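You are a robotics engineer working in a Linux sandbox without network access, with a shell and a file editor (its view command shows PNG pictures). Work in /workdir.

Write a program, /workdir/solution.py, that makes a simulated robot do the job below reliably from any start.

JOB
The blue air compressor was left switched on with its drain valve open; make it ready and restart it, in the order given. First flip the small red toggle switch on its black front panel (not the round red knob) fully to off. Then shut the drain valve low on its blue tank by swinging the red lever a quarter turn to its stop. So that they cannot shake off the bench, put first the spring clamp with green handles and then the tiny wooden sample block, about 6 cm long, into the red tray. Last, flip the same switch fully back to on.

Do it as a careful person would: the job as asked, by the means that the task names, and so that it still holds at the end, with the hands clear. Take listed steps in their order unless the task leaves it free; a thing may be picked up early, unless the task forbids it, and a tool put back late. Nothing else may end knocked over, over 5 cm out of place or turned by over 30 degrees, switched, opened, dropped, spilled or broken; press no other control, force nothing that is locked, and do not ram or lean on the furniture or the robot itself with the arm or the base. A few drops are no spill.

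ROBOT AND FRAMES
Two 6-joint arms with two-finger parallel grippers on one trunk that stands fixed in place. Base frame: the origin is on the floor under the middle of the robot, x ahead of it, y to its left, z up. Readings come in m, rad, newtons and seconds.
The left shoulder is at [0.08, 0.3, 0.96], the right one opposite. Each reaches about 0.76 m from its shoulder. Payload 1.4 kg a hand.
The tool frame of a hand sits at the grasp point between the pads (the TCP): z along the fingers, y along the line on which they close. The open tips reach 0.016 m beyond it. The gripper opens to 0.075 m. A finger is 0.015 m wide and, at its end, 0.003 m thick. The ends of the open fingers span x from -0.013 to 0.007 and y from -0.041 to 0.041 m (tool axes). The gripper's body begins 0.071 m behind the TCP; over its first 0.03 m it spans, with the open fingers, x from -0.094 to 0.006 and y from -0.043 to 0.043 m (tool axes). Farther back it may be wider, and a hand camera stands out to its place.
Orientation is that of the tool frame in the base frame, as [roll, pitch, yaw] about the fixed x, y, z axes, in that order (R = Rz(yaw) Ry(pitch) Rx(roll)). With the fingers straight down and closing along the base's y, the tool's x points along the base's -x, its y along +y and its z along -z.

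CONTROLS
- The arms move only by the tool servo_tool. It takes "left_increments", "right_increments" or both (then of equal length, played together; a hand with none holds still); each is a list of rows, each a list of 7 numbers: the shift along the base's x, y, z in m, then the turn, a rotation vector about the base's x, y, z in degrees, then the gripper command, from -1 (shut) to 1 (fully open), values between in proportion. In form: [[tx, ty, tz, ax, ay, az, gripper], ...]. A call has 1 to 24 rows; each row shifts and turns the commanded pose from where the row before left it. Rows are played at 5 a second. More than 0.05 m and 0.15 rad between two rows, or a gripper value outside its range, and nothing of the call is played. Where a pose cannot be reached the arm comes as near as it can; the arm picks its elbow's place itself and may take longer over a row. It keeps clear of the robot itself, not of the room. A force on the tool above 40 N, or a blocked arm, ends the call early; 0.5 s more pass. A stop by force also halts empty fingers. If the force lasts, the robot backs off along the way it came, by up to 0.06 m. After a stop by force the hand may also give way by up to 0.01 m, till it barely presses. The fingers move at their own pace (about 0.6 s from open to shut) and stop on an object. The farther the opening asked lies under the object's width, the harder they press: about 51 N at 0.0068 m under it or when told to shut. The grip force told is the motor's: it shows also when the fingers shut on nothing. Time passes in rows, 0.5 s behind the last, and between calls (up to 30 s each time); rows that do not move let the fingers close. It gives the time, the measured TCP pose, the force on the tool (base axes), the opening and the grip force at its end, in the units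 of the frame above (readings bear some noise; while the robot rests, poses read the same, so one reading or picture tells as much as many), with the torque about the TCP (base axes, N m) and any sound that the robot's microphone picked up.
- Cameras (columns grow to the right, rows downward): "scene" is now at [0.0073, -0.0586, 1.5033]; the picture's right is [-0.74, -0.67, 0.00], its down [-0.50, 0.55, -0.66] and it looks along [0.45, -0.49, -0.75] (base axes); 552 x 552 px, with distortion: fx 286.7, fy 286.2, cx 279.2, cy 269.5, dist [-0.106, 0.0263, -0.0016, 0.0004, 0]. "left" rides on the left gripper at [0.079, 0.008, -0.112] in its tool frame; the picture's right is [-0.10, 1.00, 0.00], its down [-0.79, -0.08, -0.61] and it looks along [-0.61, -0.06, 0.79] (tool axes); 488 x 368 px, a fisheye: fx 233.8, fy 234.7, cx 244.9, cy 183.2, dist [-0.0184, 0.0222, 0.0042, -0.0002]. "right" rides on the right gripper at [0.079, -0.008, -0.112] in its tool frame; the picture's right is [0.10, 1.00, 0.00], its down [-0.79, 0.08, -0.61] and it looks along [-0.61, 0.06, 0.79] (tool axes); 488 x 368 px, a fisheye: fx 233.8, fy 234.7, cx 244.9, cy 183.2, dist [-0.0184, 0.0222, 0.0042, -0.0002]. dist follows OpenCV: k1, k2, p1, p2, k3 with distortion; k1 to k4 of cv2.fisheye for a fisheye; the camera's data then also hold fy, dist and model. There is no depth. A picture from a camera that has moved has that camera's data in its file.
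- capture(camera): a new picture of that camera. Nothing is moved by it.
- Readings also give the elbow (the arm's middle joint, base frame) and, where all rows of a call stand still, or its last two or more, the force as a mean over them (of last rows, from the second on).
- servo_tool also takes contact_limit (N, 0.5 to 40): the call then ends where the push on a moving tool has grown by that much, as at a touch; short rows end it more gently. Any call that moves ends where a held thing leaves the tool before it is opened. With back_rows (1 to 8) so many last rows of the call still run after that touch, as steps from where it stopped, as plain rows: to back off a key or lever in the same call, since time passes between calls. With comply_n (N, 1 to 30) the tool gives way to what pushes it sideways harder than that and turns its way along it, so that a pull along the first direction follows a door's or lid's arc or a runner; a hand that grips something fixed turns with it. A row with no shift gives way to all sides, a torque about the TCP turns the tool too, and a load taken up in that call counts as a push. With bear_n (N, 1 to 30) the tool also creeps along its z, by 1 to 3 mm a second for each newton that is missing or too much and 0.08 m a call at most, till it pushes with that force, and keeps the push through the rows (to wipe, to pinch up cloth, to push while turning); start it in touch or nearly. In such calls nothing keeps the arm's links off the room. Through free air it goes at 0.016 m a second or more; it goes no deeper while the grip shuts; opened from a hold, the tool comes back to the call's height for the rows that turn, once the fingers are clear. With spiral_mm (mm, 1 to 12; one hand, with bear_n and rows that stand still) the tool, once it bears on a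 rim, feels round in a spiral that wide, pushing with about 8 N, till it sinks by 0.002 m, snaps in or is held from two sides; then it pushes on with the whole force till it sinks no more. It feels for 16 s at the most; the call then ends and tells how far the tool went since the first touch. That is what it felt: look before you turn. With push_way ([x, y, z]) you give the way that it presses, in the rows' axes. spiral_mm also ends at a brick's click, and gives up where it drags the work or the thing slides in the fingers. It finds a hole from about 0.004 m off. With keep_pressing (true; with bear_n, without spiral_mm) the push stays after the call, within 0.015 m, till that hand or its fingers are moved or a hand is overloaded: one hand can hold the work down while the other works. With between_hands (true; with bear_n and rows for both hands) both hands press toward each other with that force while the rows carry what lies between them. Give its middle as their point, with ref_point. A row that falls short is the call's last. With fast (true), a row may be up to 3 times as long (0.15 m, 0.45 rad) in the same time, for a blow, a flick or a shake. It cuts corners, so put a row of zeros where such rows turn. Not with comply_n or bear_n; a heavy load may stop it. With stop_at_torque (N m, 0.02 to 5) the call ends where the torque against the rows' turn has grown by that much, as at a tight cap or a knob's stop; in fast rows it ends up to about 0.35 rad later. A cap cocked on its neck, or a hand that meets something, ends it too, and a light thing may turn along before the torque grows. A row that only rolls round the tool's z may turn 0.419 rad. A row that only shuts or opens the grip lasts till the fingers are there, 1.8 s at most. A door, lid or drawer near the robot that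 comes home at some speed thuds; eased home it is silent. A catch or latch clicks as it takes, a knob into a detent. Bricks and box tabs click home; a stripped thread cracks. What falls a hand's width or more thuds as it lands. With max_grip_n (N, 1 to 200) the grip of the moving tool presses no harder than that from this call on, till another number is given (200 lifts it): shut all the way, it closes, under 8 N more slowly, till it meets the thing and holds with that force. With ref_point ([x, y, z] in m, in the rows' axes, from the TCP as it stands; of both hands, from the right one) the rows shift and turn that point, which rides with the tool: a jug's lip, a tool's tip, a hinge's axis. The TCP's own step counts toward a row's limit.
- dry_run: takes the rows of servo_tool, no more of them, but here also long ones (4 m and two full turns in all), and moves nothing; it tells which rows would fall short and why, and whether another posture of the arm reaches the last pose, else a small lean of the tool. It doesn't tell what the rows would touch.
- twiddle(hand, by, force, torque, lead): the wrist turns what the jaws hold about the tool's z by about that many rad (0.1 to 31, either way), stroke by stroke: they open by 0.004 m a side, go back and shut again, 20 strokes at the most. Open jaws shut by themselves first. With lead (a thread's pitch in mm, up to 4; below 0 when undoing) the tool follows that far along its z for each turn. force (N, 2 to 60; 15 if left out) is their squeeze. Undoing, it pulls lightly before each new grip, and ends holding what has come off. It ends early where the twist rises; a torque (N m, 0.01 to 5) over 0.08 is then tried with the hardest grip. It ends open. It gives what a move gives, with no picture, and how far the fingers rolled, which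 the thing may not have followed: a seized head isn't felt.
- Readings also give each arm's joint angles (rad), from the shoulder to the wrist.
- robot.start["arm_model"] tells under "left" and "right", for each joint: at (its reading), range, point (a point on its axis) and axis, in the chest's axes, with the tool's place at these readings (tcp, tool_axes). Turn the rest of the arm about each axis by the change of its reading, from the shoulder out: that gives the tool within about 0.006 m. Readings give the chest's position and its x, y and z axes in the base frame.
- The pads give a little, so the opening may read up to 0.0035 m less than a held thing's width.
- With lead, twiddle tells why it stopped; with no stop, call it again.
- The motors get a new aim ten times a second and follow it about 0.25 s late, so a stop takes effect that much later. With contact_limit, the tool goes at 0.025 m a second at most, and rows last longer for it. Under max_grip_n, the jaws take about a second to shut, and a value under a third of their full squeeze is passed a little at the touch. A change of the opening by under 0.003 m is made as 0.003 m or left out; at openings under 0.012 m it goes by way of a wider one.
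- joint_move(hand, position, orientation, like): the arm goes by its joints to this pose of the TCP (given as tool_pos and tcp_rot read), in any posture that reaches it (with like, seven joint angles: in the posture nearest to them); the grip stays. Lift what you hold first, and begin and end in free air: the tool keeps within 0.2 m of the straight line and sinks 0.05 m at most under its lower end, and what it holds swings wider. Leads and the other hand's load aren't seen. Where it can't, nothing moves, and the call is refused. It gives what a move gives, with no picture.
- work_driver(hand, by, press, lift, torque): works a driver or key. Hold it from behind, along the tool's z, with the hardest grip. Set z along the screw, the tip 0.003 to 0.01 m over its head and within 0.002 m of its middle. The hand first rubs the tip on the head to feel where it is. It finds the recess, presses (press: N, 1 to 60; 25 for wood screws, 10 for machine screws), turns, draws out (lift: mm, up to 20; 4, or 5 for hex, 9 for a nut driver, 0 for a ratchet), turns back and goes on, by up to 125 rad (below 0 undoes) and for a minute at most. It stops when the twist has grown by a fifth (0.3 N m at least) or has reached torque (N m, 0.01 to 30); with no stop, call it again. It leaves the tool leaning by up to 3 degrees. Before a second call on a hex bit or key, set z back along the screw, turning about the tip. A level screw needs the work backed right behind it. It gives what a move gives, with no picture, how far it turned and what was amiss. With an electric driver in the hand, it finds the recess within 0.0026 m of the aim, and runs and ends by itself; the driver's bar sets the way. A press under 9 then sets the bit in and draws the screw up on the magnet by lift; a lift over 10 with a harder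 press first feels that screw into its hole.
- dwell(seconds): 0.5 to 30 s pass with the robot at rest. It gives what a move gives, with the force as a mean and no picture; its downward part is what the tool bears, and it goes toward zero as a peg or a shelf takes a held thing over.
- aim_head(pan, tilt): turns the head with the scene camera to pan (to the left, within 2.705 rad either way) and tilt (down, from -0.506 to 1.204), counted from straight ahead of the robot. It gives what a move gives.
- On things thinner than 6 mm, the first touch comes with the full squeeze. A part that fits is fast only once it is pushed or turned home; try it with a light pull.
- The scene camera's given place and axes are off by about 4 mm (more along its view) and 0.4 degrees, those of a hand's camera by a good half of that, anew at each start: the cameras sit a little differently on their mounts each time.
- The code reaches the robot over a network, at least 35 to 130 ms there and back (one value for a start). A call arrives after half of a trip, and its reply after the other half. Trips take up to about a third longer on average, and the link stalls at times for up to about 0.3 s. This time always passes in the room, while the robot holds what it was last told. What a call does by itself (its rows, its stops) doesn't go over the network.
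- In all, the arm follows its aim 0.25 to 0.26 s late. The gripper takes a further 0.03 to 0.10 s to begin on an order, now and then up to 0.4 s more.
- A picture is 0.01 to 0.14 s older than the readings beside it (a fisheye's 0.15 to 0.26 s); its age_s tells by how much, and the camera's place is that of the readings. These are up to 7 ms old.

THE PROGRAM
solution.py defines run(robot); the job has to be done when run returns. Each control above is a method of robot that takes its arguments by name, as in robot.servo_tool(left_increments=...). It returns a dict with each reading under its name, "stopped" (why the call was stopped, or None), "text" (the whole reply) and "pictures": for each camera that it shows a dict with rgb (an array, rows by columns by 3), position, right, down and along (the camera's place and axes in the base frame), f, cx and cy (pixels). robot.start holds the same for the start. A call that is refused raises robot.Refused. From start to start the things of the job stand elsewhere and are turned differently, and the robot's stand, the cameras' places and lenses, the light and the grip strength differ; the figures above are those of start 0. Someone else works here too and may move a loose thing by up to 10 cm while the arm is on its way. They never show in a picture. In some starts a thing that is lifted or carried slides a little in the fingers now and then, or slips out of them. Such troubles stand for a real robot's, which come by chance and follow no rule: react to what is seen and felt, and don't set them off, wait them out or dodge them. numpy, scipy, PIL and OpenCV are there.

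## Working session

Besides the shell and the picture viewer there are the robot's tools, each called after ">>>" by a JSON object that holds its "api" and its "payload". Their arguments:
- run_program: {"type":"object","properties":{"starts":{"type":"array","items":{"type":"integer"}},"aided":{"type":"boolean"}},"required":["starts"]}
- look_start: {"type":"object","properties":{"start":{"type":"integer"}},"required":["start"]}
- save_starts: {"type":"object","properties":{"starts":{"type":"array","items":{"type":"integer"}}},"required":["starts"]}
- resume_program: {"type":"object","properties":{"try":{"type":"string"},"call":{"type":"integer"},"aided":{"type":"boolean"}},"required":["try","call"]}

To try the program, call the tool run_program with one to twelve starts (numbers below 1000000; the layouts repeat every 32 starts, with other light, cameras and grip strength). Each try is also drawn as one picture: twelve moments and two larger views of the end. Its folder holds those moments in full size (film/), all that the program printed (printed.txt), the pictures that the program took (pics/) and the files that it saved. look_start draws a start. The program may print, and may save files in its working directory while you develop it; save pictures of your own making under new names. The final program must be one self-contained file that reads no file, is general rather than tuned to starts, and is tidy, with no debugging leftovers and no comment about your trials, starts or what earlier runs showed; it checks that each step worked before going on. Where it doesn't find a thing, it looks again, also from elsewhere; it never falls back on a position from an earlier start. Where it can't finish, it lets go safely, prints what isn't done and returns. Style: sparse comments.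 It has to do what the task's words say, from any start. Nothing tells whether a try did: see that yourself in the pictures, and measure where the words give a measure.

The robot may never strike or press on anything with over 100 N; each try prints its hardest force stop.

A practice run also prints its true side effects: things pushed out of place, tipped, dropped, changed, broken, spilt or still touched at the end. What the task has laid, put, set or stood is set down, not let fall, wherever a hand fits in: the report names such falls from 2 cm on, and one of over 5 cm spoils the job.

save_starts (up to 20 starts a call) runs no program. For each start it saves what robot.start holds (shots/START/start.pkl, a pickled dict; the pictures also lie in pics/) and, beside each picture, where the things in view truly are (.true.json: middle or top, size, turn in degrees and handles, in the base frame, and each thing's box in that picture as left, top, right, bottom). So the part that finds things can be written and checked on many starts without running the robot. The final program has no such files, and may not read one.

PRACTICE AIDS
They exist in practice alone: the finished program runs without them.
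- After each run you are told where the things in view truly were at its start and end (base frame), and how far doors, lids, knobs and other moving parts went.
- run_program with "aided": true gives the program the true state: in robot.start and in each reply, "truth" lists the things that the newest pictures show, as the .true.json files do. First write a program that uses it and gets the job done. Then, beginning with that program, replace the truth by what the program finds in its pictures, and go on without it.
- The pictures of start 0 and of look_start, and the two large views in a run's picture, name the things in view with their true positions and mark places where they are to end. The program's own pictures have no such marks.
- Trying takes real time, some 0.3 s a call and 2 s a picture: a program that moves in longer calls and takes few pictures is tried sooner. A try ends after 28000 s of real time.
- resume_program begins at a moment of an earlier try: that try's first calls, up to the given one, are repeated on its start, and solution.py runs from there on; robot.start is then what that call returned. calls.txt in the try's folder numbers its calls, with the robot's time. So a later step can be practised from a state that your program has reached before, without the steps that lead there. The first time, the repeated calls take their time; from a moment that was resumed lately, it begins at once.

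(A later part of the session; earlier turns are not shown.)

```bash
cd /workdir; cat dev/parts/00_head.py dev/parts/10_kin.py dev/parts/20_shapes.py dev/parts/40_room.py
```

```text
"""Switch the compressor off, shut its drain valve, clear clamp and block into the tray, switch it on."""
import copy
import itertools
from typing import NamedTuple

import cv2
import numpy as np
from scipy.optimize import least_squares
from scipy.spatial import ConvexHull
from scipy.spatial.transform import Rotation

UP = np.array([0.0, 0.0, 1.0])
DEG = np.pi / 180
BENCH = 0.88


def rot(axis, angle):
    """Rotation matrices about a base axis (0, 1, 2) for an array of angles."""
    angle = np.asarray(angle, float)
    c, s = np.cos(angle), np.sin(angle)
    i, j = (axis + 1) % 3, (axis + 2) % 3
    R = np.zeros(angle.shape + (3, 3))
    R[..., axis, axis] = 1
    R[..., i, i], R[..., i, j], R[..., j, i], R[..., j, j] = c, -s, s, c
    return R


def apply(R, v):
    return np.einsum('...ij,...j->...i', R, v)


def wrap(a, period=2 * np.pi):
    return (a + period / 2) % period - period / 2


LEVEL = rot(1, np.pi / 2)


def tool_rot(yaw, pitch, roll=0.0):
    """Fingers along `yaw`, `pitch` below the horizon; at roll 0 the camera is under them."""
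    return rot(2, yaw) @ rot(1, pitch) @ LEVEL @ rot(2, roll)


class Chain:
    """Closed-form kinematics. Angles: pan, shoulder, elbow, wrist pitch, wrist yaw, roll."""

    def __init__(self, model, chest):
        moving = [i for i, (lo, hi) in enumerate(model['range']) if hi > lo]
        point = np.array(model['point'])[moving] + chest
        axis = np.array(model['axis'])[moving]
        tcp, R = np.array(model['tcp']) + chest, np.array(model['tool_axes']).T
        wrist = point[5] + axis[5] * ((point[4] - point[5]) @ axis[5])
        self.base = np.r_[point[0, :2], point[1, 2]]
        self.links = np.linalg.norm(np.diff([self.base, *point[1:4], wrist], axis=0), axis=1)
        self.offset = R.T @ (tcp - wrist)
        q = self.ik(tcp, R)[0]
        side = rot(2, q[0])[:, 1]
        own = [UP, side, side, side, (rot(2, q[0]) @ rot(1, q[1:4].sum()))[:, 0], R[:, 2]]
        sign = np.sign((axis * own).sum(1))
        span = np.array(model['range'])[moving] - np.array(model['at'])[moving][:, None]
        self.low, self.high = np.sort(q[:, None] + sign[:, None] * span, axis=1).T
        self.low[2] = 0.0

    def ik(self, p, R):
        """Joint angles, and how far the pose lies beyond the stretched arm."""
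        a1, a2, a3, a4 = self.links
        w = p - apply(R, self.offset) - self.base
        pan = np.arctan2(w[..., 1], w[..., 0])
        M = rot(2, -pan) @ R
        lean = np.arctan2(M[..., 0, 2], M[..., 2, 2]) % (2 * np.pi)
        yaw = -np.arcsin(np.clip(M[..., 1, 2], -1, 1))
        roll = np.arctan2(M[..., 1, 0], M[..., 1, 1])
        r = np.hypot(w[..., 0], w[..., 1]) - a1 - a4 * np.sin(lean)
        h = w[..., 2] - a4 * np.cos(lean)
        d = np.hypot(r, h)
        elbow = np.arccos(np.clip((d * d - a2 * a2 - a3 * a3) / (2 * a2 * a3), -1, 1))
        shoulder = np.arctan2(r, h) - np.arctan2(a3 * np.sin(elbow), a2 + a3 * np.cos(elbow))
        return np.stack([pan, shoulder, elbow, lean - shoulder - elbow, yaw, roll], -1), d - a2 - a3

    def joints(self, q):
        """Places of shoulder, elbow and the two wrist joints."""
        lean = np.cumsum(q[..., 1:4], -1)
        r = self.links[0] + np.cumsum(self.links[1:] * np.sin(lean), -1)
        h = np.cumsum(self.links[1:] * np.cos(lean), -1)
        r = np.concatenate([np.full_like(r[..., :1], self.links[0]), r], -1)
        h = np.concatenate([np.zeros_like(h[..., :1]), h], -1)
        return self.base + np.stack([r * np.cos(q[..., :1]), r * np.sin(q[..., :1]), h], -1)

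    def fk(self, q):
        R = rot(2, q[..., 0]) @ rot(1, q[..., 1:4].sum(-1)) @ rot(0, q[..., 4]) @ rot(2, q[..., 5])
        return self.joints(q)[..., 3, :] + apply(R, self.offset), R


# Shapes: lists of (colour channel, corners of a convex part), nearest part first. Heights count from the bench top.

def box(x, y, z):
    return np.array(list(itertools.product(x, y, z)), float)


def prism(outline, heights):
    return np.array([(x, y, z) for x, y in outline for z in heights], float)


def ring(x, y, z, radius, n=20):
    t = np.arange(n) * 2 * np.pi / n
    return np.stack([np.full(n, x), y + radius * np.cos(t), z + radius * np.sin(t)], -1)


def rounded(hx, hy, radius):
    return [(sx * (hx - radius + radius * np.cos(t)), sy * (hy - radius + radius * np.sin(t)))
            for sx in (-1, 1) for sy in (-1, 1) for t in np.linspace(0, np.pi / 2, 4)]


def placed(points, pose):
    return points @ rot(2, pose[2]).T + [pose[0], pose[1], BENCH]


def shifted(p, R, old, new):
    """A hand pose that keeps its place to a thing which goes from one pose to another."""
    turn = rot(2, new[2] - old[2])
    return apply(turn, p - [*old[:2], 0]) + [*new[:2], 0], turn @ R


# The compressor's frame lies under the middle of its panel, x into it. The switch's angle counts upward,
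# the lever's from shut (pointing right) to open (upright).
SWITCH_PIVOT = np.array([0.0, -0.09, 0.178])
VALVE_PIVOT = np.array([-0.0077, -0.06, 0.052])
SWITCH_THROW = 24 * DEG
PADDLE = box((-0.0258, -0.0015), (-0.0066, 0.0066), (-0.0028, 0.0028))
LEVER = box((-0.0034, 0.0034), (-0.044, 0.0055), (-0.0066, 0.0066))
KNOB = np.vstack([ring(0, 0, 0.178, 0.0173), ring(-0.0095, 0, 0.178, 0.0173),
                  box((-0.02,), (0,), (-0.017, 0.017)) @ rot(0, 45 * DEG).T + [0, 0, 0.178]])
GAUGES = [ring(-0.0104, y, 0.2404, 0.02) for y in (-0.06, 0.06)]
HOUSING = np.array([(x, y, z + 0.2153) for x, less in ((0.0048, 0.0045), (0.0093, 0), (0.146, 0))
                    for y, z in rounded(0.1276 - less, 0.0631 - less, 0.012 - less)])
TANK_X, TANK_Z, TANK_R, TANK_HALF, TANK_CAP = 0.08, 0.094, 0.065, 0.118, 0.053
TANK = np.array([(TANK_X + TANK_R * np.cos(b) * np.cos(a), side * (TANK_HALF + TANK_CAP * np.sin(b)),
                  TANK_Z + TANK_R * np.cos(b) * np.sin(a))
                 for side in (-1, 1) for b in np.linspace(0, 1.45, 7) for a in np.arange(32) * np.pi / 16])


def compressor_shape(switch, lever):
    return [('red', PADDLE @ rot(1, switch).T + SWITCH_PIVOT), ('red', LEVER @ rot(0, -lever).T + VALVE_PIVOT),
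            ('red', KNOB), ('bright', GAUGES[0]), ('bright', GAUGES[1]), ('black', HOUSING), ('blue', TANK)]


class Grip(NamedTuple):
    middle: tuple
    heading: float
    width: float
    dislike: float = 0.0
    tilts: tuple = (0.0, -11 * DEG, 11 * DEG)


class Thing(NamedTuple):
    name: str
    shape: list
    known_by: int  # how many of its parts have edges that can be relied on
    period: float  # the turn after which it looks the same
    pixel: float  # how finely it is searched for
    grips: tuple = ()
    tip: tuple = ()  # slope, roll and rise of a thing that leans on another
    upright: tuple = ()  # that thing as it would lie on its own

    def level(self):
        return self.upright or self

    def tipped(self, tip):
        if not len(tip):
            return self
        shape = [(channel, corners @ tipping(tip).T + tip[2] * UP) for channel, corners in self.level().shape]
        return self._replace(shape=shape, tip=tuple(tip), upright=self.level())

    def corners(self):
        return np.vstack([corners for _, corners in self.shape])


def tipping(tip):
    return rot(1, tip[0]) @ rot(0, tip[1])


TRAY_HALF, TRAY_FLOOR_HALF, TRAY_TOP, TRAY_FLOOR = (0.1244, 0.0893), (0.1188, 0.084), 0.0605, 0.004
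TRAY = Thing('tray', [('rosy', np.vstack([prism(rounded(*TRAY_HALF, 0.016), (TRAY_TOP - 0.004, TRAY_TOP)),
                                          prism(rounded(*TRAY_FLOOR_HALF, 0.012), (0.0015,))]))], 1, np.pi, 0.006)
TIMBER = Thing('timber', [('brown', box((-0.08, 0.08), (-0.019, 0.019), (0, 0.089)))], 1, np.pi, 0.005)

# The clamp's frame lies at its pivot, x toward the jaws. It is taken by the head or by one handle, so that it stays shut.
HEAD = prism([(x, s * y) for x, y in ((-0.001, 0.019), (0.037, 0.022), (0.062, 0.008)) for s in (-1, 1)], (0.001, 0.019))
HANDLE = prism([(0, 0.010), (0, 0.020), (-0.086, 0.035), (-0.085, 0.043)], (0.002, 0.018))
CLAMP = Thing('clamp', [('dark', HEAD), ('green', HANDLE), ('green', HANDLE * [1, -1, 1])], 3, 2 * np.pi, 0.004,
              (Grip((0.013, 0, 0.01), 0.0, 0.041),
               *(Grip((-0.047, s * 0.028, 0.01), -s * 15.5 * DEG, 0.009, 1.5, (0.0,)) for s in (-1, 1))))
CLAMP_ON_EDGE = CLAMP._replace(
    shape=[(channel, corners - [0.002, -0.01, 0]) for channel, corners in CLAMP.tipped((9.8 * DEG, np.pi / 2, 0.028)).shape],
    grips=(Grip((0.016, 0, 0.026), 0.0, 0.019), Grip((-0.035, 0, 0.055), 0.0, 0.016)))


def block(length, width, height):
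    top = box((-length / 2, length / 2), (-width / 2, width / 2), (height,))
    z = max(height - 0.023, 0.01)
    return Thing('block', [('pale', top), ('shade', np.vstack([top, top * [1, 1, 0]]))], 1, np.pi, 0.003,
                 (Grip((0, 0, z), 0.0, width), Grip((0, 0, z), np.pi / 2, length),
                  *(Grip((s * length / 4, 0, z), 0.0, width, 1.0) for s in (-1, 1)),
                  *(Grip((0, s * width / 4, z), np.pi / 2, length, 1.5) for s in (-1, 1))))


def leaning(slope, roll):
    return CLAMP.tipped((slope * DEG, roll * DEG, -CLAMP.tipped((slope * DEG, roll * DEG, 0)).corners()[:, 2].min()))


# After a fall the clamp may stand on its edge, lean on the tray or lie on its rim, and the block may lie on any face.
FORMS = {'clamp': [CLAMP, CLAMP_ON_EDGE, leaning(25, 0), leaning(-25, 0), leaning(0, 40), leaning(0, -40),
                   CLAMP.tipped((0, 0, TRAY_TOP))],
         'block': [block(0.059, 0.0295, 0.0175), block(0.059, 0.0175, 0.0295), block(0.0295, 0.0175, 0.059)]}

TIP = np.array([0.0, 0.0, 0.016])


def hand_parts(opening):
    """Convex parts of a hand in its tool frame: two fingers, body, motor, camera, camera bracket."""
    stations = ((0.016, -0.010, 0.003), (-0.005, -0.022, 0.006), (-0.055, -0.08, 0.022), (-0.085, -0.08, 0.022))
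    finger = np.vstack([box((back, 0.007), (opening / 2, opening / 2 + thick), (z,)) for z, back, thick in stations])
    return [finger, finger * [1, -1, 1], box((-0.094, 0.006), (-0.045, 0.045), (-0.1, -0.071)),
            box((-0.072, -0.016), (-0.028, 0.028), (-0.18, -0.1)), box((0.074, 0.102), (-0.018, 0.018), (-0.138, -0.11)),
            box((-0.016, 0.074), (-0.008, 0.008), (-0.13, -0.12))]


# Clearance: a hand is a cloud of points, a thing on the bench a few boxes (x, y, z ranges in its own frame).

PADDLE_BOX = ((-0.025, 0.0), (-0.097, -0.083), (0.164, 0.192))
LEVER_BOX = ((-0.012, 0.03), (-0.105, -0.05), (0.04, 0.096))
BOXES = {
    'compressor': [((0.0, 0.15), (-0.128, 0.128), (0.152, 0.37)), ((-0.012, 0.0), (-0.082, 0.082), (0.22, 0.262)),
                   ((-0.022, 0.0), (-0.02, 0.02), (0.158, 0.198)), ((-0.03, 0.0), (0.08, 0.12), (0.15, 0.2)),
                   ((0.015, 0.145), (-0.172, 0.172), (0.0, 0.16)), ((0.006, 0.15), (-0.132, -0.104), (0.0, 0.028)),
                   PADDLE_BOX, LEVER_BOX],
    'tray': [((-0.124, 0.124), sorted((s * 0.081, s * 0.089)), (0.0, TRAY_TOP)) for s in (-1, 1)] +
            [(sorted((s * 0.115, s * 0.124)), (-0.089, 0.089), (0.0, TRAY_TOP)) for s in (-1, 1)],
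    'timber': [((-0.08, 0.08), (-0.019, 0.019), (0.0, 0.089))],
    'clamp': [((-0.02, 0.062), (-0.024, 0.024), (0.0, 0.02)), ((-0.055, -0.02), (-0.034, 0.034), (0.0, 0.02)),
              ((-0.087, -0.055), (-0.044, 0.044), (0.0, 0.02))],
    'block': [((-0.03, 0.03), (-0.015, 0.015), (0.0, 0.019))]}
# Unknown things are taken to be low where the work is done, and tall to either side of it.
CLUTTER = 0.06
BOXES['compressor'] += [((-0.6, 0.2), sorted((s * 0.43, s * 1.2)), (0.0, 0.16)) for s in (-1, 1)]
LINK_RADIUS = 0.05
HOVER = 0.1


def lattice(corners, step=0.025):
    """Points over the faces of the box around these corners."""
    low, high = corners.min(0), corners.max(0)
    points = box(*(np.linspace(a, b, int((b - a) / step) + 2) for a, b in zip(low, high)))
    return points[(np.isclose(points, low) | np.isclose(points, high)).any(1)]


def pieces(x, y, z, step=0.04):
    """A box cut up so that a fisheye hardly bends the edges of a piece."""
    xs, ys = (np.linspace(a, b, int((b - a) / step) + 2) for a, b in (x, y))
    return [box(xs[i:i + 2], ys[j:j + 2], z) for i in range(len(xs) - 1) for j in range(len(ys) - 1)]


def hand_points(opening):
    """The points of the fingers, of the rest of the hand, and of the fingers' thick roots."""
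    finger, _, *rest = hand_parts(opening)
    stations = finger.reshape(4, 4, 3)
    rings = np.vstack([np.linspace(a, b, 4, endpoint=False) for a, b in zip(stations[:2], stations[1:])])
    finger = np.vstack([rings.reshape(-1, 3), (rings[:, 1] + rings[:, 3]) / 2])
    root = np.linspace(stations[2, 1], stations[2, 3], 6)
    return np.vstack([finger, finger * [1, -1, 1]]), np.vstack([*map(lattice, rest)]), np.vstack([root, root * [1, -1, 1]])


def box_distances(points, name, pose, without=()):
    """For each box of a thing: its ranges, and how far the points lie outside it."""
    x, y, z = np.moveaxis(((points - [*pose[:2], BENCH]) @ rot(2, pose[2])).astype(np.float32), -1, 0)
    for ranges in BOXES[name]:
        if ranges not in without:
            dx, dy, dz = (np.maximum(low - v, v - high) for v, (low, high) in zip((x, y, z), ranges))
            outside = np.sqrt(np.maximum(dx, 0) ** 2 + np.maximum(dy, 0) ** 2 + np.maximum(dz, 0) ** 2)
            yield ranges, outside + np.minimum(np.maximum(np.maximum(dx, dy), dz), 0)


def distance(points, poses, without=()):
    """From each point to the nearest box of the things at these poses."""
    nearest = np.full(points.shape[:-1], 1.0, np.float32)
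    for name, pose in poses.items():
        if name not in without:
            for _, outside in box_distances(points, name, pose, without):
                nearest = np.minimum(nearest, outside)
    return nearest


def clearance(points, shape):
    """About how far the nearest of these points lies outside a shape."""
    faces = [ConvexHull(corners).equations for _, corners in shape if np.ptp(corners[:, 2])]
    return min((points @ planes[:, :3].T + planes[:, 3]).max(1).min() for planes in faces)


def carried(points, p, R):
    return p[..., None, :] + points @ np.swapaxes(R, -1, -2)


def short(value, wanted):
    """By what share a value falls short of what is wanted, squared."""
    return np.maximum(1 - value / wanted, 0) ** 2
```

```bash
cd /workdir; cat dev/parts/50_arm.py dev/parts/90_run.py
```

```text
class Trouble(Exception):
    """A step cannot be done."""


class Arm:
    """One arm. `read` holds its joint readings; `error`, which the hand camera measures, makes them true."""

    FRICTION = np.array([4, 14, 8, 6, 5, 3]) * 1e-3
    STIFFNESS = np.array([80, 80, 80, 10, 10, 10])
    DOUBT = np.array([12, 15, 20, 45, 35, 35]) * 1e-3

    def __init__(self, world, robot, side):
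        self.world, self.robot, self.side, self.sign = world, robot, side, 1 if side == 'left' else -1
        self.chain = Chain(robot.start['arm_model'][side], np.array(robot.start['chest position']))
        self.error, self.grip = np.zeros(6), 1.0
        self.load, self.origin = [], None  # the parts of a held thing in the tool frame, and where it was taken
        self.note(robot.start)
        self.aim, self.adrift = self.read.copy(), False
        self.drag = np.array([-self.FRICTION, self.FRICTION])  # how far each joint trails its aim, either way
        view, (p, R) = View(robot.start['pictures'][side]), self.pose()
        self.camera = view.moved(R.T @ (view.p - p), R.T @ view.R)

    def note(self, reply):
        R = Rotation.from_euler('xyz', reply[self.side + '_tcp_rot']).as_matrix()
        self.read = self.chain.ik(np.array(reply[self.side + '_tool_pos']), R)[0]
        self.width, self.reply = reply[self.side + '_width'], reply
        self.force = np.array(reply[self.side + '_ft_force'])  # dev

    @property
    def q(self):
        return self.read + self.error

    def pose(self):
        return self.chain.fk(self.q)

    def solve(self, p, R):
        """Joint angles for poses, the elbow never quite straight, and the angle that is left to the nearest joint limit."""
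        q, beyond = self.chain.ik(p, R)
        spare = np.minimum(q - self.error - self.chain.low - [0, 0, 0.25, 0, 0, 0], self.chain.high - q + self.error)
        q = q + np.maximum(0.2 - q[..., 2:3], 0) * [0, -0.5, 1, -0.5, 0, 0]
        return q, np.where(beyond > 0, -1.0, spare.min(-1))

    def raised(self, q, height):
        """The shoulder alone lifts the hand: nearly straight up, and within reach from any posture."""
        radius = np.linalg.norm((self.chain.fk(q)[0] - self.chain.base)[..., :2], axis=-1) - self.chain.links[0]
        return q - (height / radius)[..., None] * np.eye(6)[1]

    def gaps(self, q, opening, poses, without=()):
        """Clearance of the fingers with the space between them, that of the rest, and the height of all but the tips."""
        p, R = self.chain.fk(q)
        fingers, rest, roots = hand_points(opening)
        between = box((0,), np.linspace(0.004 - opening / 2, opening / 2 - 0.004, 11), (0.012,))
        fingers, between, roots, rest = (carried(points, p, R) for points in (np.vstack([fingers, *self.load]), between, roots, rest))
        joints = self.chain.joints(q)
        links = np.stack([joints[..., 1, :] * (1 - t) + joints[..., 2, :] * t for t in (0.0, 0.4, 0.7, 1.0)] +
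                         [joints[..., 3, :] + 0.01 * UP], -2)
        gap = [distance(points, poses, without).min(-1) for points in (fingers, between, roots, rest, links)]
        return (np.min([gap[0], gap[1] - 0.004, gap[2] - 0.003], 0), np.minimum(gap[3], gap[4] - LINK_RADIUS),
                np.concatenate([roots[..., 2], rest[..., 2], links[..., 2] - LINK_RADIUS], -1).min(-1) - BENCH)

    def between(self, knots, step):
        """Joint angles along a path, the TCP going about `step` from one to the next."""
        out = [knots[0]]
        for a, b in zip(knots[:-1], knots[1:]):
            p, R = self.chain.fk(np.linspace(a, b, 9))
            turns = Rotation.from_matrix(R[1:] @ np.swapaxes(R[:-1], 1, 2)).magnitude()
            length = 8 * max(np.linalg.norm(np.diff(p, axis=0), axis=1).max(), 0.3 * turns.max())
            out += list(np.linspace(a, b, int(length / step) + 2)[1:])
        return np.array(out)

    def play(self, aims, step=0.035, **options):
        """Leads the motors' aim through these readings. False if the robot stopped on the way or cut the aim short."""
        aims = np.clip(aims, self.chain.low + [0.01, 0.01, 0.15, 0.01, 0.01, 0.01], self.chain.high - 0.01)
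        p, R = self.chain.fk(self.between([self.aim, *aims], step))
        turns = Rotation.from_matrix(R[1:] @ np.swapaxes(R[:-1], 1, 2)).as_rotvec(degrees=True)
        rows = np.c_[np.diff(p, axis=0), turns, np.full(len(turns), self.grip)]
        for part in np.array_split(rows, (len(rows) + 23) // 24):
            reply = self.robot.servo_tool(**{self.side + '_increments': part.tolist()}, **options)
            self.note(reply)
            if reply['stopped'] or 'out of reach' in reply['text']:
                for arm in self.world.arms:
                    arm.aim, arm.adrift = arm.read.copy(), True
                trace('STOPPED', reply['stopped'])  # dev
                return False
        self.aim = aims[-1]
        return True

    def off(self, reading):
        """How far the hand is from where it would be at these readings: shift and turn."""
        p, R = self.chain.fk(np.array([self.read, reading]))
        return np.array([np.linalg.norm(p[0] - p[1]), Rotation.from_matrix(R[0] @ R[1].T).magnitude()])

    def go(self, *path, step=0.035, within=None):
        """Moves through true joint angles, each aimed ahead by what friction holds it back. False if it is blocked."""
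        path = np.array(path) - self.error
        for attempt in range(5 if within else 1):
            start, lead, aims = self.read, self.aim - self.read, []
            for a, b in zip([start, *path], path):
                lead = np.select([b - a > 0.002, b - a < -0.002],
                                 [np.maximum(lead, self.drag[1]), np.minimum(lead, self.drag[0])], lead)
                aims += [a + lead, b + lead]
            if not self.play(aims, step):
                return False
            lag, moved = self.aim - self.read, self.read - start
            trace('  go', self.side[0], attempt, np.round((self.chain.fk(self.read)[0] - self.chain.fk(path[-1])[0]) * 1000, 1), '%.1f deg' % (self.off(path[-1])[1] / DEG), 'moved', np.round(moved * 1000), 'lag', np.round(lag * 1000), level=2)  # dev
            if (self.off(self.aim) > (0.04, 0.09)).any():
                trace('BLOCKED')  # dev
                self.play([self.read])
                self.adrift = True
                return False
            if len(path) == 1 and np.abs(moved).max() < 0.4:
                self.drag += 0.5 * (lag - self.drag) * (np.outer([-1, 1], moved) > 0.003)
            if within and (self.off(path[-1]) < (within, 12 * within)).all():
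                break
            path = path[-1:]
        return True

    def press(self, force):
        """Pushes with the fingertips by setting each joint's aim off as far as its stiffness asks."""
        p, R = self.chain.fk(self.read + np.vstack([np.zeros(6), 1e-5 * np.eye(6)]))
        tips = p + R @ TIP
        self.play([self.read + (tips[1:] - tips[0]) / 1e-5 @ force / self.STIFFNESS], step=0.02)

    def recover(self):
        """After a stop the motors' aim is not known; a move by the joints, in free air, sets it anew."""
        if self.adrift:
            keys = {'position': '_tool_pos', 'orientation': '_tcp_rot', 'like': '_joint angles'}
            try:
                reply = self.robot.joint_move(hand=self.side, **{k: self.reply[self.side + v] for k, v in keys.items()})
            except self.robot.Refused:
                return
            self.aim, self.adrift = self.read.copy(), False
            self.note(reply)

    def close_in(self, way):
        """Goes forward to way(0) in stages, which makes up errors without any joint turning back."""
        p, R = self.chain.fk(way(0.0))
        if not (self.go(way(0.025)) and self.go(way(0.02), within=0.003) and self.go(way(0.015), way(0.0), step=0.005)):
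            return False
        # What then lacks in depth is hardly made up, for the tips may be touching.
        lacking = max((p - self.pose()[0]) @ R[:, 2] - 0.002, 0)
        return lacking < 0.007 and self.go(self.solve(p - lacking * R[:, 2], R)[0], within=0.004)

    def draw_back(self, way):
        p, R = self.pose()
        self.go(self.solve(p - way * R[:, 2], R)[0], step=0.008)

    def set_grip(self, width):
        self.grip = float(np.clip(2 * width / 0.075 - 1, -1, 1))

    def open_to(self, width, **options):
        self.set_grip(width)
        self.play([self.aim], **options)

    def travel(self, goal, poses, within=None):
        """Goes to `goal` over the things on the bench, raising both ends of the way as much as is needed."""
        self.recover()
        start, routes = self.q, []
        for up, down in itertools.product((0.0, 0.05, 0.12, 0.22), repeat=2):
            a, b = self.raised(start, up), self.raised(goal, down)
            for fold in (0.0, 0.5):
                middle = (a + b) / 2 + fold * np.array([0, -1.0, 0.8, 0, 0, 0])
                knots = [start] + [a] * (up > 0) + [middle] * (fold > 0) + [b] * (down > 0) + [goal]
                if (np.array(knots[1:-1]).reshape(-1, 6) > self.chain.high - 0.03).any():
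                    continue
                q = self.between(knots, 0.02)
                fingers, rest, height = self.gaps(q, self.width, poses)
                p, R = self.chain.fk(q)
                tips = carried(np.vstack([TIP, *self.load]), p, R)[..., 2].min(-1) - BENCH
                away = np.minimum(*(np.linalg.norm((p - end)[:, :2], axis=1) for end in p[[0, -1]]))
                gap = np.minimum(np.minimum(fingers, rest), np.where(away > 0.03, np.minimum(tips, height) - CLUTTER, 1))
                cost = short(gap, 0.045).sum() + 0.004 * len(q)
                if self.load:  # what slips out of the fingers has to stay on the bench
                    cost += (short(self.world.from_edge(p), 0.14) * np.maximum(tips, 0) / 0.03).sum()
                routes.append((cost, gap.min() - min(gap[0], gap[-1], 0.02), knots))
        _, margin, knots = min(routes, key=lambda route: route[0] + 100 * (route[1] < -0.008))
        trace(' travel', self.side, len(knots), 'cost %.2f margin %.3f' % (_, margin), level=2)  # dev
        if margin < -0.008:
            raise Trouble('no free way for the %s arm' % self.side)
        if not self.go(*knots[1:], within=within):
            raise Trouble('the %s arm was stopped on its way' % self.side)

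    def views(self, view):
        """A picture of the hand camera as a function that gives its View for any joint angles."""
        view = view.moved(self.camera.p, self.camera.R).without(hand_parts(self.width)[:3] + self.load, 4)

        def at(q):
            p, R = self.chain.fk(q)
            return view.moved(p + R @ view.p, R @ view.R)
        return at

    def look(self):
        """A new picture, as a function that gives its View for any joint error."""
        self.note(self.robot.dwell(seconds=0.5))
        at, read = self.views(View(self.robot.capture(camera=self.side)['pictures'][self.side])), self.read
        return lambda error: at(read + error)

    def measured(self, views, marks):
        """The joint error with which shapes of known place fit a picture best."""
        fits = [refine(lambda x: (views(x), marks), guess, self.error, self.DOUBT, (20, 14, 10, 6, 4, 3))
                for guess in (self.error, align(views, self.error, self.DOUBT, marks))]
        return max(fits, key=lambda x: np.dot(*match(views(x), marks)) - 0.02 * (((x - self.error) / self.DOUBT) ** 2).sum())

    def vantage(self, q, shape, poses):
        """Joint angles that hover near `q` and bring as much of a shape into sight as can be."""
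        (p, R), at = self.chain.fk(q), self.views(self.camera)
        shift, height = np.array(list(itertools.product((-0.03, 0.0, 0.03, 0.06, 0.09), (HOVER, HOVER + 0.03)))).T
        q, spare = self.solve(p + np.outer(shift, R[:, 0] * [1, 1, 0]) / np.hypot(*R[:2, 0]), R)
        q = self.raised(q, height)
        fingers, rest, height_of_rest = self.gaps(q, 0.075, poses)
        sight = [np.mean([match(view.moved(view.p + [*off, 0], view.R), shape)[1] for off in grid(0.02, 0.02)[::2]])
                 for view in map(at, q)]
        cost = 2 * height + np.abs(shift) / 2 + 2 * short(np.minimum(fingers, rest), 0.035) + (spare < 0.04) * 10
        return q[(cost + short(height_of_rest, CLUTTER) - sight).argmin()]

    def lookout(self, place, poses):
        """The cost and the joint angles for seeing all round a place from as steeply above as can be."""
        heading = np.arctan2(*(place - self.chain.base[:2])[::-1])
        slant, yaw, pitch, roll = DEG * np.array(list(itertools.product(
            range(0, 41, 10), range(-40, 41, 20), range(30, 91, 10), range(-110, 111, 55)))).T
        R = tool_rot(heading + yaw, pitch, roll)
        p = np.r_[place, BENCH] + 0.27 * (rot(2, heading) @ rot(1, -slant))[..., 2] - R @ self.camera.p
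        q, spare = self.solve(p, R)
        view, around = self.camera.without(hand_parts(self.width)[:3], 4), grid(0.13, 0.065) + place
        hidden = sample(view.hidden.astype(np.float32), view.project((np.c_[around, np.full(25, BENCH)] - p[:, None]) @ R), 1.0)
        cost = 3 * hidden.mean(1) + slant + 0.1 * np.abs(q - self.q).max(1) + 10 * (spare < 0.05)
        best = np.argsort(cost)[:80]
        cost = cost[best] + 10 * short(np.min(self.gaps(q[best], self.width, poses), 0), 0.04)
        return cost.min(), q[best[cost.argmin()]]

    def hidden_in(self, view):
        joints = self.chain.joints(self.q)
        cube = box(*[(-0.034, 0.034)] * 3) @ rot(2, self.q[0]).T
        links = np.vstack([np.linspace(a, b, 6) for a, b in zip(joints[:-1], joints[1:])])[:, None] + cube
        parts = [*links, *(carried(part, *self.pose()) for part in hand_parts(self.width))]
        return view.without([part for part in parts if ((part - view.p) @ view.R[:, 2]).min() > 0.05], 4)


def run(robot):
    world = World(robot)
    steps = [('switch off', set_control, SWITCH, -SWITCH_THROW), ('drain valve shut', set_control, VALVE, 0.0),
             ('clamp into the tray', put_in_tray, 'clamp'), ('block into the tray', put_in_tray, 'clamp', 'block'),
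             ('switch on', set_control, SWITCH, SWITCH_THROW)]
    world.wake()
    for _ in range(4):
        try:
            let_go(world)
            world.survey()
            while steps:
                label, action, *arguments = steps[0]
                action(world, *arguments)
                print('Done:', label)
                steps.pop(0)
            break
        except (Trouble, robot.Refused, ValueError, LookupError) as trouble:
            trace('TROUBLE', __import__('traceback').format_exc())  # dev
            print('Trouble:', trouble)
    try:
        let_go(world)
        world.employ(None)
    except (Trouble, robot.Refused) as trouble:
        print('Trouble:', trouble)
    if steps:
        print('Not done:', ', '.join(step[0] for step in steps))
```

```bash
cd /workdir; cat dev/parts/60_world.py
```

```text
class World:
    """What is known of the bench: poses (x, y, yaw) of its things and the angles of switch and lever."""

    def __init__(self, robot):
        self.robot, self.arms = robot, [Arm(self, robot, side) for side in ('left', 'right')]
        self.poses, self.forms, self.angles = {}, {}, np.array([SWITCH_THROW, np.pi / 2])
        self.seen_from = {}  # each arm finds the compressor a few millimetres elsewhere
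        self.refuted = []  # places where the head camera saw a thing and the hand camera did not
        self.failed = {name: [] for name in FORMS}  # poses at which a thing did not come to lie flat
        self.mended = dict.fromkeys(FORMS, 0)  # how often a thing in the tray was to be taken up again
        self.handled, self.laid, self.setbacks = set(), set(), 0
        self.edge, self.timber_score = -1.0, 0.66
        self.eye = self.without_arms(View(robot.start['pictures']['scene']))
        self.centre = self.eye.onto_level(self.eye.p + self.eye.R[:, 2], BENCH)

    def rest(self, arm):
        """A posture high up and off to the side of the work."""
        dx, dy = self.centre - arm.chain.base[:2]
        return np.array([np.clip(np.arctan2(dy, dx) + arm.sign * 70 * DEG, -1.6, 1.6), -0.5, 1.75, 0.55, 0, 0])

    def wake(self):
        for arm in self.arms:
            p, R = arm.pose()
            lifted = arm.solve(p + np.linspace(0, max(BENCH + 0.1 - p[2], 0), 3)[1:, None] * UP, R)[0]
            arm.go(*lifted, arm.raised(lifted[-1], 0.12), np.r_[arm.q[0], self.rest(arm)[1:]], self.rest(arm))

    def employ(self, arm):
        """Parks all arms but this one."""
        for other in self.arms:
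            if other is not arm and np.abs(other.q - self.rest(other)).max() > 0.25:
                other.travel(self.rest(other), self.poses)

    def overview(self, spot):
        """A picture of the head camera, aimed at a spot on the bench."""
        self.robot.aim_head(pan=float(np.arctan2(spot[1], spot[0])),
                            tilt=float(min(np.arctan2(self.eye.p[2] - BENCH, np.hypot(*spot)), 1.2)))
        self.robot.dwell(seconds=0.5)
        return self.without_arms(View(self.robot.capture(camera='scene')['pictures']['scene']))

    def without_arms(self, view):
        for arm in self.arms:
            view = arm.hidden_in(view)
        return view

    def survey(self):
        """Finds compressor and tray with the head camera, and the timber that stands in the way."""
        first = self.centre
        for turn in (0.0, 0.3, -0.3, 0.7, -0.7, 1.2, -1.2):
            self.centre = rot(2, turn)[:2, :2] @ first
            self.employ(None)
            pose = find_compressor(self.overview(self.centre), compressor_shape(*self.angles))
            if pose is None:
                continue
            self.poses['compressor'], self.centre = pose, placed(np.array([-0.26, -0.03, 0]), pose)[:2]
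            self.employ(None)
            view = self.overview(rot(2, turn / 2)[:2, :2] @ self.centre)
            if self.get_bearings(view):
                self.mind_timber(self.eye)
                for name in FORMS:
                    self.spot(view, self.looks_of(name), 0.62)
                return
        raise Trouble('compressor and tray were not found')

    def get_bearings(self, view):
        """Places compressor, bench edge, tray and timber by a picture of the head camera. False if it shows no tray."""
        shape, old = compressor_shape(*self.angles), self.poses['compressor']
        self.shift_to(refine(lambda x: (view, at_pose(shape, x)), old, old, (0.02, 0.02, 0.05)))
        self.edge = bench_edge(view, self.poses['compressor'])
        if not self.spot(view, [TRAY], 0.6):
            return False
        self.mind_timber(view)
        return True

    def shift_to(self, compressor):
        """The things keep their places to the compressor when a camera sees that a little elsewhere."""
        shift = (compressor - self.poses['compressor']) * [1, 1, 0]
        self.poses = {name: pose + shift for name, pose in self.poses.items()} | {'compressor': compressor}

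    def mind_timber(self, view):
        if self.timber_score < 0.8:
            self.timber_score = self.spot(view, [TIMBER], self.timber_score) or self.timber_score

    def looks_of(self, name):
        return FORMS[name] if name in self.handled else FORMS[name][:1]

    def keep(self, thing, pose):
        if thing is TRAY and 'tray' in self.poses:
            for name in FORMS.keys() & self.poses:
                if self.in_tray(self.poses[name]):
                    self.poses[name] = self.poses[name] + [*(pose - self.poses['tray'])[:2], 0]
        self.forms[thing.name], self.poses[thing.name] = thing, pose
        if thing.name == 'clamp' and 'block' in self.poses and distance(np.r_[self.poses['block'][:2], BENCH], {'clamp': pose}) <= 0:
            del self.poses['block']

    def others(self, *names):
        """The parts of the things on the bench but these."""
        shapes = {key: thing.shape for key, thing in self.forms.items() if key not in names}
        shapes['compressor'] = [(None, HOUSING), (None, TANK)]
        return [placed(corners, self.poses[key]) for key in shapes.keys() & self.poses for _, corners in shapes[key]]

    def in_tray(self, places, slack=0.0):
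        x, y, yaw = self.poses['tray']
        return (np.abs((places[..., :2] - [x, y]) @ rot(2, yaw)[:2, :2]) - slack < TRAY_FLOOR_HALF).all(-1)

    def from_edge(self, places):
        x, y, yaw = self.poses['compressor']
        return (places[..., :2] - [x, y]) @ [np.cos(yaw), np.sin(yaw)] - self.edge

    def floor(self, pose):
        return TRAY_FLOOR * self.in_tray(pose)

    def edges(self, thing, pose):
        """The parts of a thing that it is fitted by, raised if it lies in the tray."""
        lift = self.floor(pose) * UP if thing.grips else 0.0
        return [(channel, corners + lift) for channel, corners in thing.shape[:thing.known_by]]

    def propped(self, thing, pose):
        """Whether a pose is clearly tipped, and such that the thing could rest in it against another."""
        corners = placed(thing.corners(), pose)
        points = np.linspace(corners[:, None], corners[None], 5).reshape(-1, 3)
        low, high = corners[:, 2].min() - BENCH, corners[:, 2].max() - BENCH
        return (-0.012 < low < TRAY_TOP + 0.012 and high > 0.035 and abs(thing.tip[1]) < 70 * DEG and
                distance(points, self.poses, [thing.name]).min() < 0.015)

    def belief(self, view, thing, pose):
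        """The rating of a thing at a pose, without what stands in front of it; 0 where it cannot be."""
        if self.from_edge(pose) < 0:
            return 0.0
        if not thing.grips:
            return rating(view, thing, pose)
        ends = placed(np.vstack([np.vstack([c, c.mean(0)]) for _, c in self.edges(thing, pose)]), pose)
        if thing.tip and not self.propped(thing, pose):
            return 0.0
        sight = (view.p - ends) / np.linalg.norm(view.p - ends, axis=1, keepdims=True)
        rays = ends + np.arange(0, 0.12, 0.004)[:, None, None] * sight
        screens = [placed(piece, self.poses[name]) for name in self.forms.keys() & self.poses.keys() - {thing.name, 'block'}
                   for ranges, outside in box_distances(rays, name, self.poses[name]) if outside.min() < 0
                   for piece in pieces(*ranges)]
        return rating(view.without(screens + self.others(thing.name, 'tray', 'timber', 'block'), 0), thing, pose, self.floor(pose))

    def spot(self, view, forms, least, not_at=()):
        """Looks for a thing all over the work place. Its rating, or 0 if it is not found."""
        name, found = forms[0].name, [(0.0, 0.0, None, None)]
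        beyond = [] if view.fisheye else [placed(box((self.edge - 0.02, self.edge - 0.3), (y, y + 0.1), (0,)),
                                                 self.poses['compressor']) for y in np.arange(-0.5, 0.5, 0.1)]
        areas = [(view.without(beyond + (self.others(name) if name != 'tray' else []), 1), self.centre, 0.36)]
        if forms[0].grips:
            areas.append((view.without(self.others(name, 'tray'), 0), self.poses['tray'][:2], 0.12))
        for rank, thing in enumerate(forms):
            for part, centre, reach in areas:
                for pose in candidates(part, thing, centre, reach, 0.12):
                    pose = fitted(part, self.edges(thing, pose), pose)
                    if all(np.hypot(*(pose - p)[:2]) > 0.03 for p in not_at):
                        score = self.belief(part, thing, pose)
                        far = max(np.hypot(*(pose[:2] - self.centre)) - 0.25, 0)
                        found.append((score - far - 0.1 * (rank > 0) if score > least else 0.0, score, thing, pose))
            if max(entry[0] for entry in found) > 0.7:
                break
        merit, score, thing, pose = max(found, key=lambda entry: entry[0])
        trace('spot', name, np.round(sorted((f[0] for f in found), reverse=True)[:4], 2), versus(name, pose))  # dev
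        if merit > 0:
            self.keep(thing, pose)
            snap(view, [at_pose(thing.shape, pose)], name)  # dev
        return score if merit > 0 else 0.0

    def landmarks(self, arm, views, with_tray):
        """The known things that a hand's picture shows, and the arm's error as measured by them."""
        compressor = at_pose(compressor_shape(*self.angles), self.poses['compressor'])[2:]
        for marks in [at_pose(TRAY.shape, self.poses['tray']) + compressor] * with_tray + [compressor]:
            if match(views(arm.error), marks)[1].sum() > 0.35:
                error = arm.measured(views, marks)
                clear, sight = match(views(error), marks)
                sure = clear @ sight > 1.2 if marks is compressor else clear[0] > 0.75 and sight[0] > 0.3
                if sure and np.abs((error - arm.error) / arm.DOUBT).max() < 3:
                    return marks, error
        return [], arm.error

    def look_down(self, arm, forms, near, reach=0.13):
        """Looks for a thing with the hand camera, and measures the arm's error by it and by its neighbours."""
        views, name = arm.look(), forms[0].name
        marks, error = self.landmarks(arm, views, name != 'tray')
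        searched = views(error).without(self.others(name, 'tray', 'clamp', 'block'), 2)

        def fit(thing, pose, doubt=(0.006, 0.006, 0.06), reach=22 if name == 'tray' else 10, marks=marks, error=error):
            guess, doubt = np.r_[error, pose, thing.tip], np.r_[arm.DOUBT, doubt, (0.3, 0.3, 0.02)[:len(thing.tip)]]
            x = refine(lambda x: (views(x[:6]), at_pose(self.edges(thing.tipped(x[9:]), pose), x[6:9]) + marks),
                       guess, guess, doubt, [r for r in (45, 30, 22, 15, 10, 7, 5, 3, 2) if r <= reach])
            thing, x = thing.tipped(x[9:]), x[:9]
            expected = np.hypot(*(x[6:8] - near[:2])) < 0.025 and abs(wrap(x[8] - near[2], thing.period)) < 0.2
            score = self.belief(views(x[:6]), thing, x[6:]) + 0.15 * expected
            fits.append((score - 0.1 * (thing is not forms[0]) - 0.05 * (not marks), score, thing, x))

        def best():
            return max(fits, key=lambda entry: entry[0])[1:]

        fits, known = [], self.forms.get(name, forms[0])
        fit(known, near)
        if name == 'tray' and best()[0] < 0.9:
            fit(TRAY, near, marks=[], error=arm.measured(views, at_pose(TRAY.shape, near)))
        if name == 'clamp' and best()[0] < 1:
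            fit(known, near, reach=45)
            fit(known, near, reach=22, marks=[], error=arm.error)
        for thing in forms:
            if best()[0] < (1.0 if thing.tip else 0.85):
                for pose in candidates(searched, thing, near[:2], reach, 0.045):
                    fit(thing, pose, (0.05, 0.05, 0.5))
        score, thing, x = best()
        if score < (0.8 if name == 'block' and np.hypot(*(x[6:8] - near[:2])) > 0.025 else 0.62):
            trace('look', name, 'NOT SEEN %.2f' % score); snap(views(error), [marks] * bool(marks), 'miss')  # dev
            return False
        x[8] = near[2] + wrap(x[8] - near[2], thing.period)
        trace('look', name, arm.side, '%.2f' % score, np.round(np.array(thing.tip) * [57, 57, 1000][:len(thing.tip)]), 'EDGE' * (thing is CLAMP_ON_EDGE), 'marks %d' % len(marks), np.round(x[:6] * 1000), 'dp', np.round((arm.chain.fk(arm.read + x[:6])[0] - arm.chain.fk(arm.read)[0]) * 1000), 'change', np.round((x[6:] - near) * [1000, 1000, 57]), versus(name, x[6:]))  # dev
        snap(views(x[:6]), [at_pose(self.edges(thing, x[6:]), x[6:]) + marks], name)  # dev
        arm.error = x[:6]
        self.keep(thing, x[6:])
        self.mind_timber(views(arm.error))
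        return True

    def look_over(self, name, near):
        """Looks for a thing from above a place, with the hand that gets there best."""
        (cost, q), arm = min(((arm.lookout(near[:2], self.poses), arm) for arm in self.arms), key=lambda o: o[0][0])
        trace('lookout', arm.side, '%.2f' % cost, np.round(q, 2))  # dev
        if cost > 4:
            return False
        self.employ(arm)
        arm.travel(q, self.poses)
        return self.look_down(arm, self.looks_of(name), near, 0.17)

    def confirm(self, name):
        """Looks from above for a thing whose place is in doubt, and strikes that place off if it is not there."""
        if not self.look_over(name, self.poses[name]):
            self.refuted.append(self.poses.pop(name))
        return name in self.poses

    def look_at_panel(self, arm):
        """Measures the arm's error against the compressor, and reads switch and lever."""
        views, guess = arm.look(), np.r_[0.8 * arm.error, self.poses['compressor'], self.angles]
        doubt = np.r_[arm.DOUBT, 0.006, 0.006, 0.02, 0.4, 0.4]

        def model(x):
            return views(x[:6]), at_pose(compressor_shape(*x[9:]), x[6:9])

        def fit(marks):
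            x = refine(model, np.r_[arm.measured(views, marks), guess[6:]], guess, doubt, (12, 8, 6, 4))
            for part, control in enumerate((SWITCH, VALVE)):
                trials = [np.r_[x[:9 + part], angle, x[10 + part:]] for angle in np.linspace(*control.ends, 13)]
                x = max(trials, key=lambda trial: redness(*model(trial), part))
            x = refine(model, x, np.r_[guess[:9], x[9:]], doubt, (5, 4, 3, 2))
            return x, *match(*model(x))
        shape = model(guess)[1]
        for marks in (shape[2:], shape, shape[:5]):
            x, clear, sight = fit(marks)
            if clear.sum() > 3.3:
                break
        snap(model(x)[0], [model(x)[1]], 'panel')  # dev
        trace('panel', arm.side, np.round(x[:6] * 1000), 'dp', np.round((arm.chain.fk(arm.read + x[:6])[0] - arm.chain.fk(arm.read)[0]) * 1000), 'angles', np.round(x[9:] / DEG, 1), 'true', now('compressor switch'), now('tank drain valve'), np.round(clear, 1), np.round(sight[:2], 1))  # dev
        if clear.sum() <= 3.3:
            return np.zeros(2, bool)
        read = (clear[:2] > 0.55) & (sight[:2] > 0.4)
        arm.error, self.angles = x[:6], np.where(read, x[9:], self.angles)
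        self.shift_to(x[6:9])
        self.seen_from[arm] = x[6:9]
        return read
```

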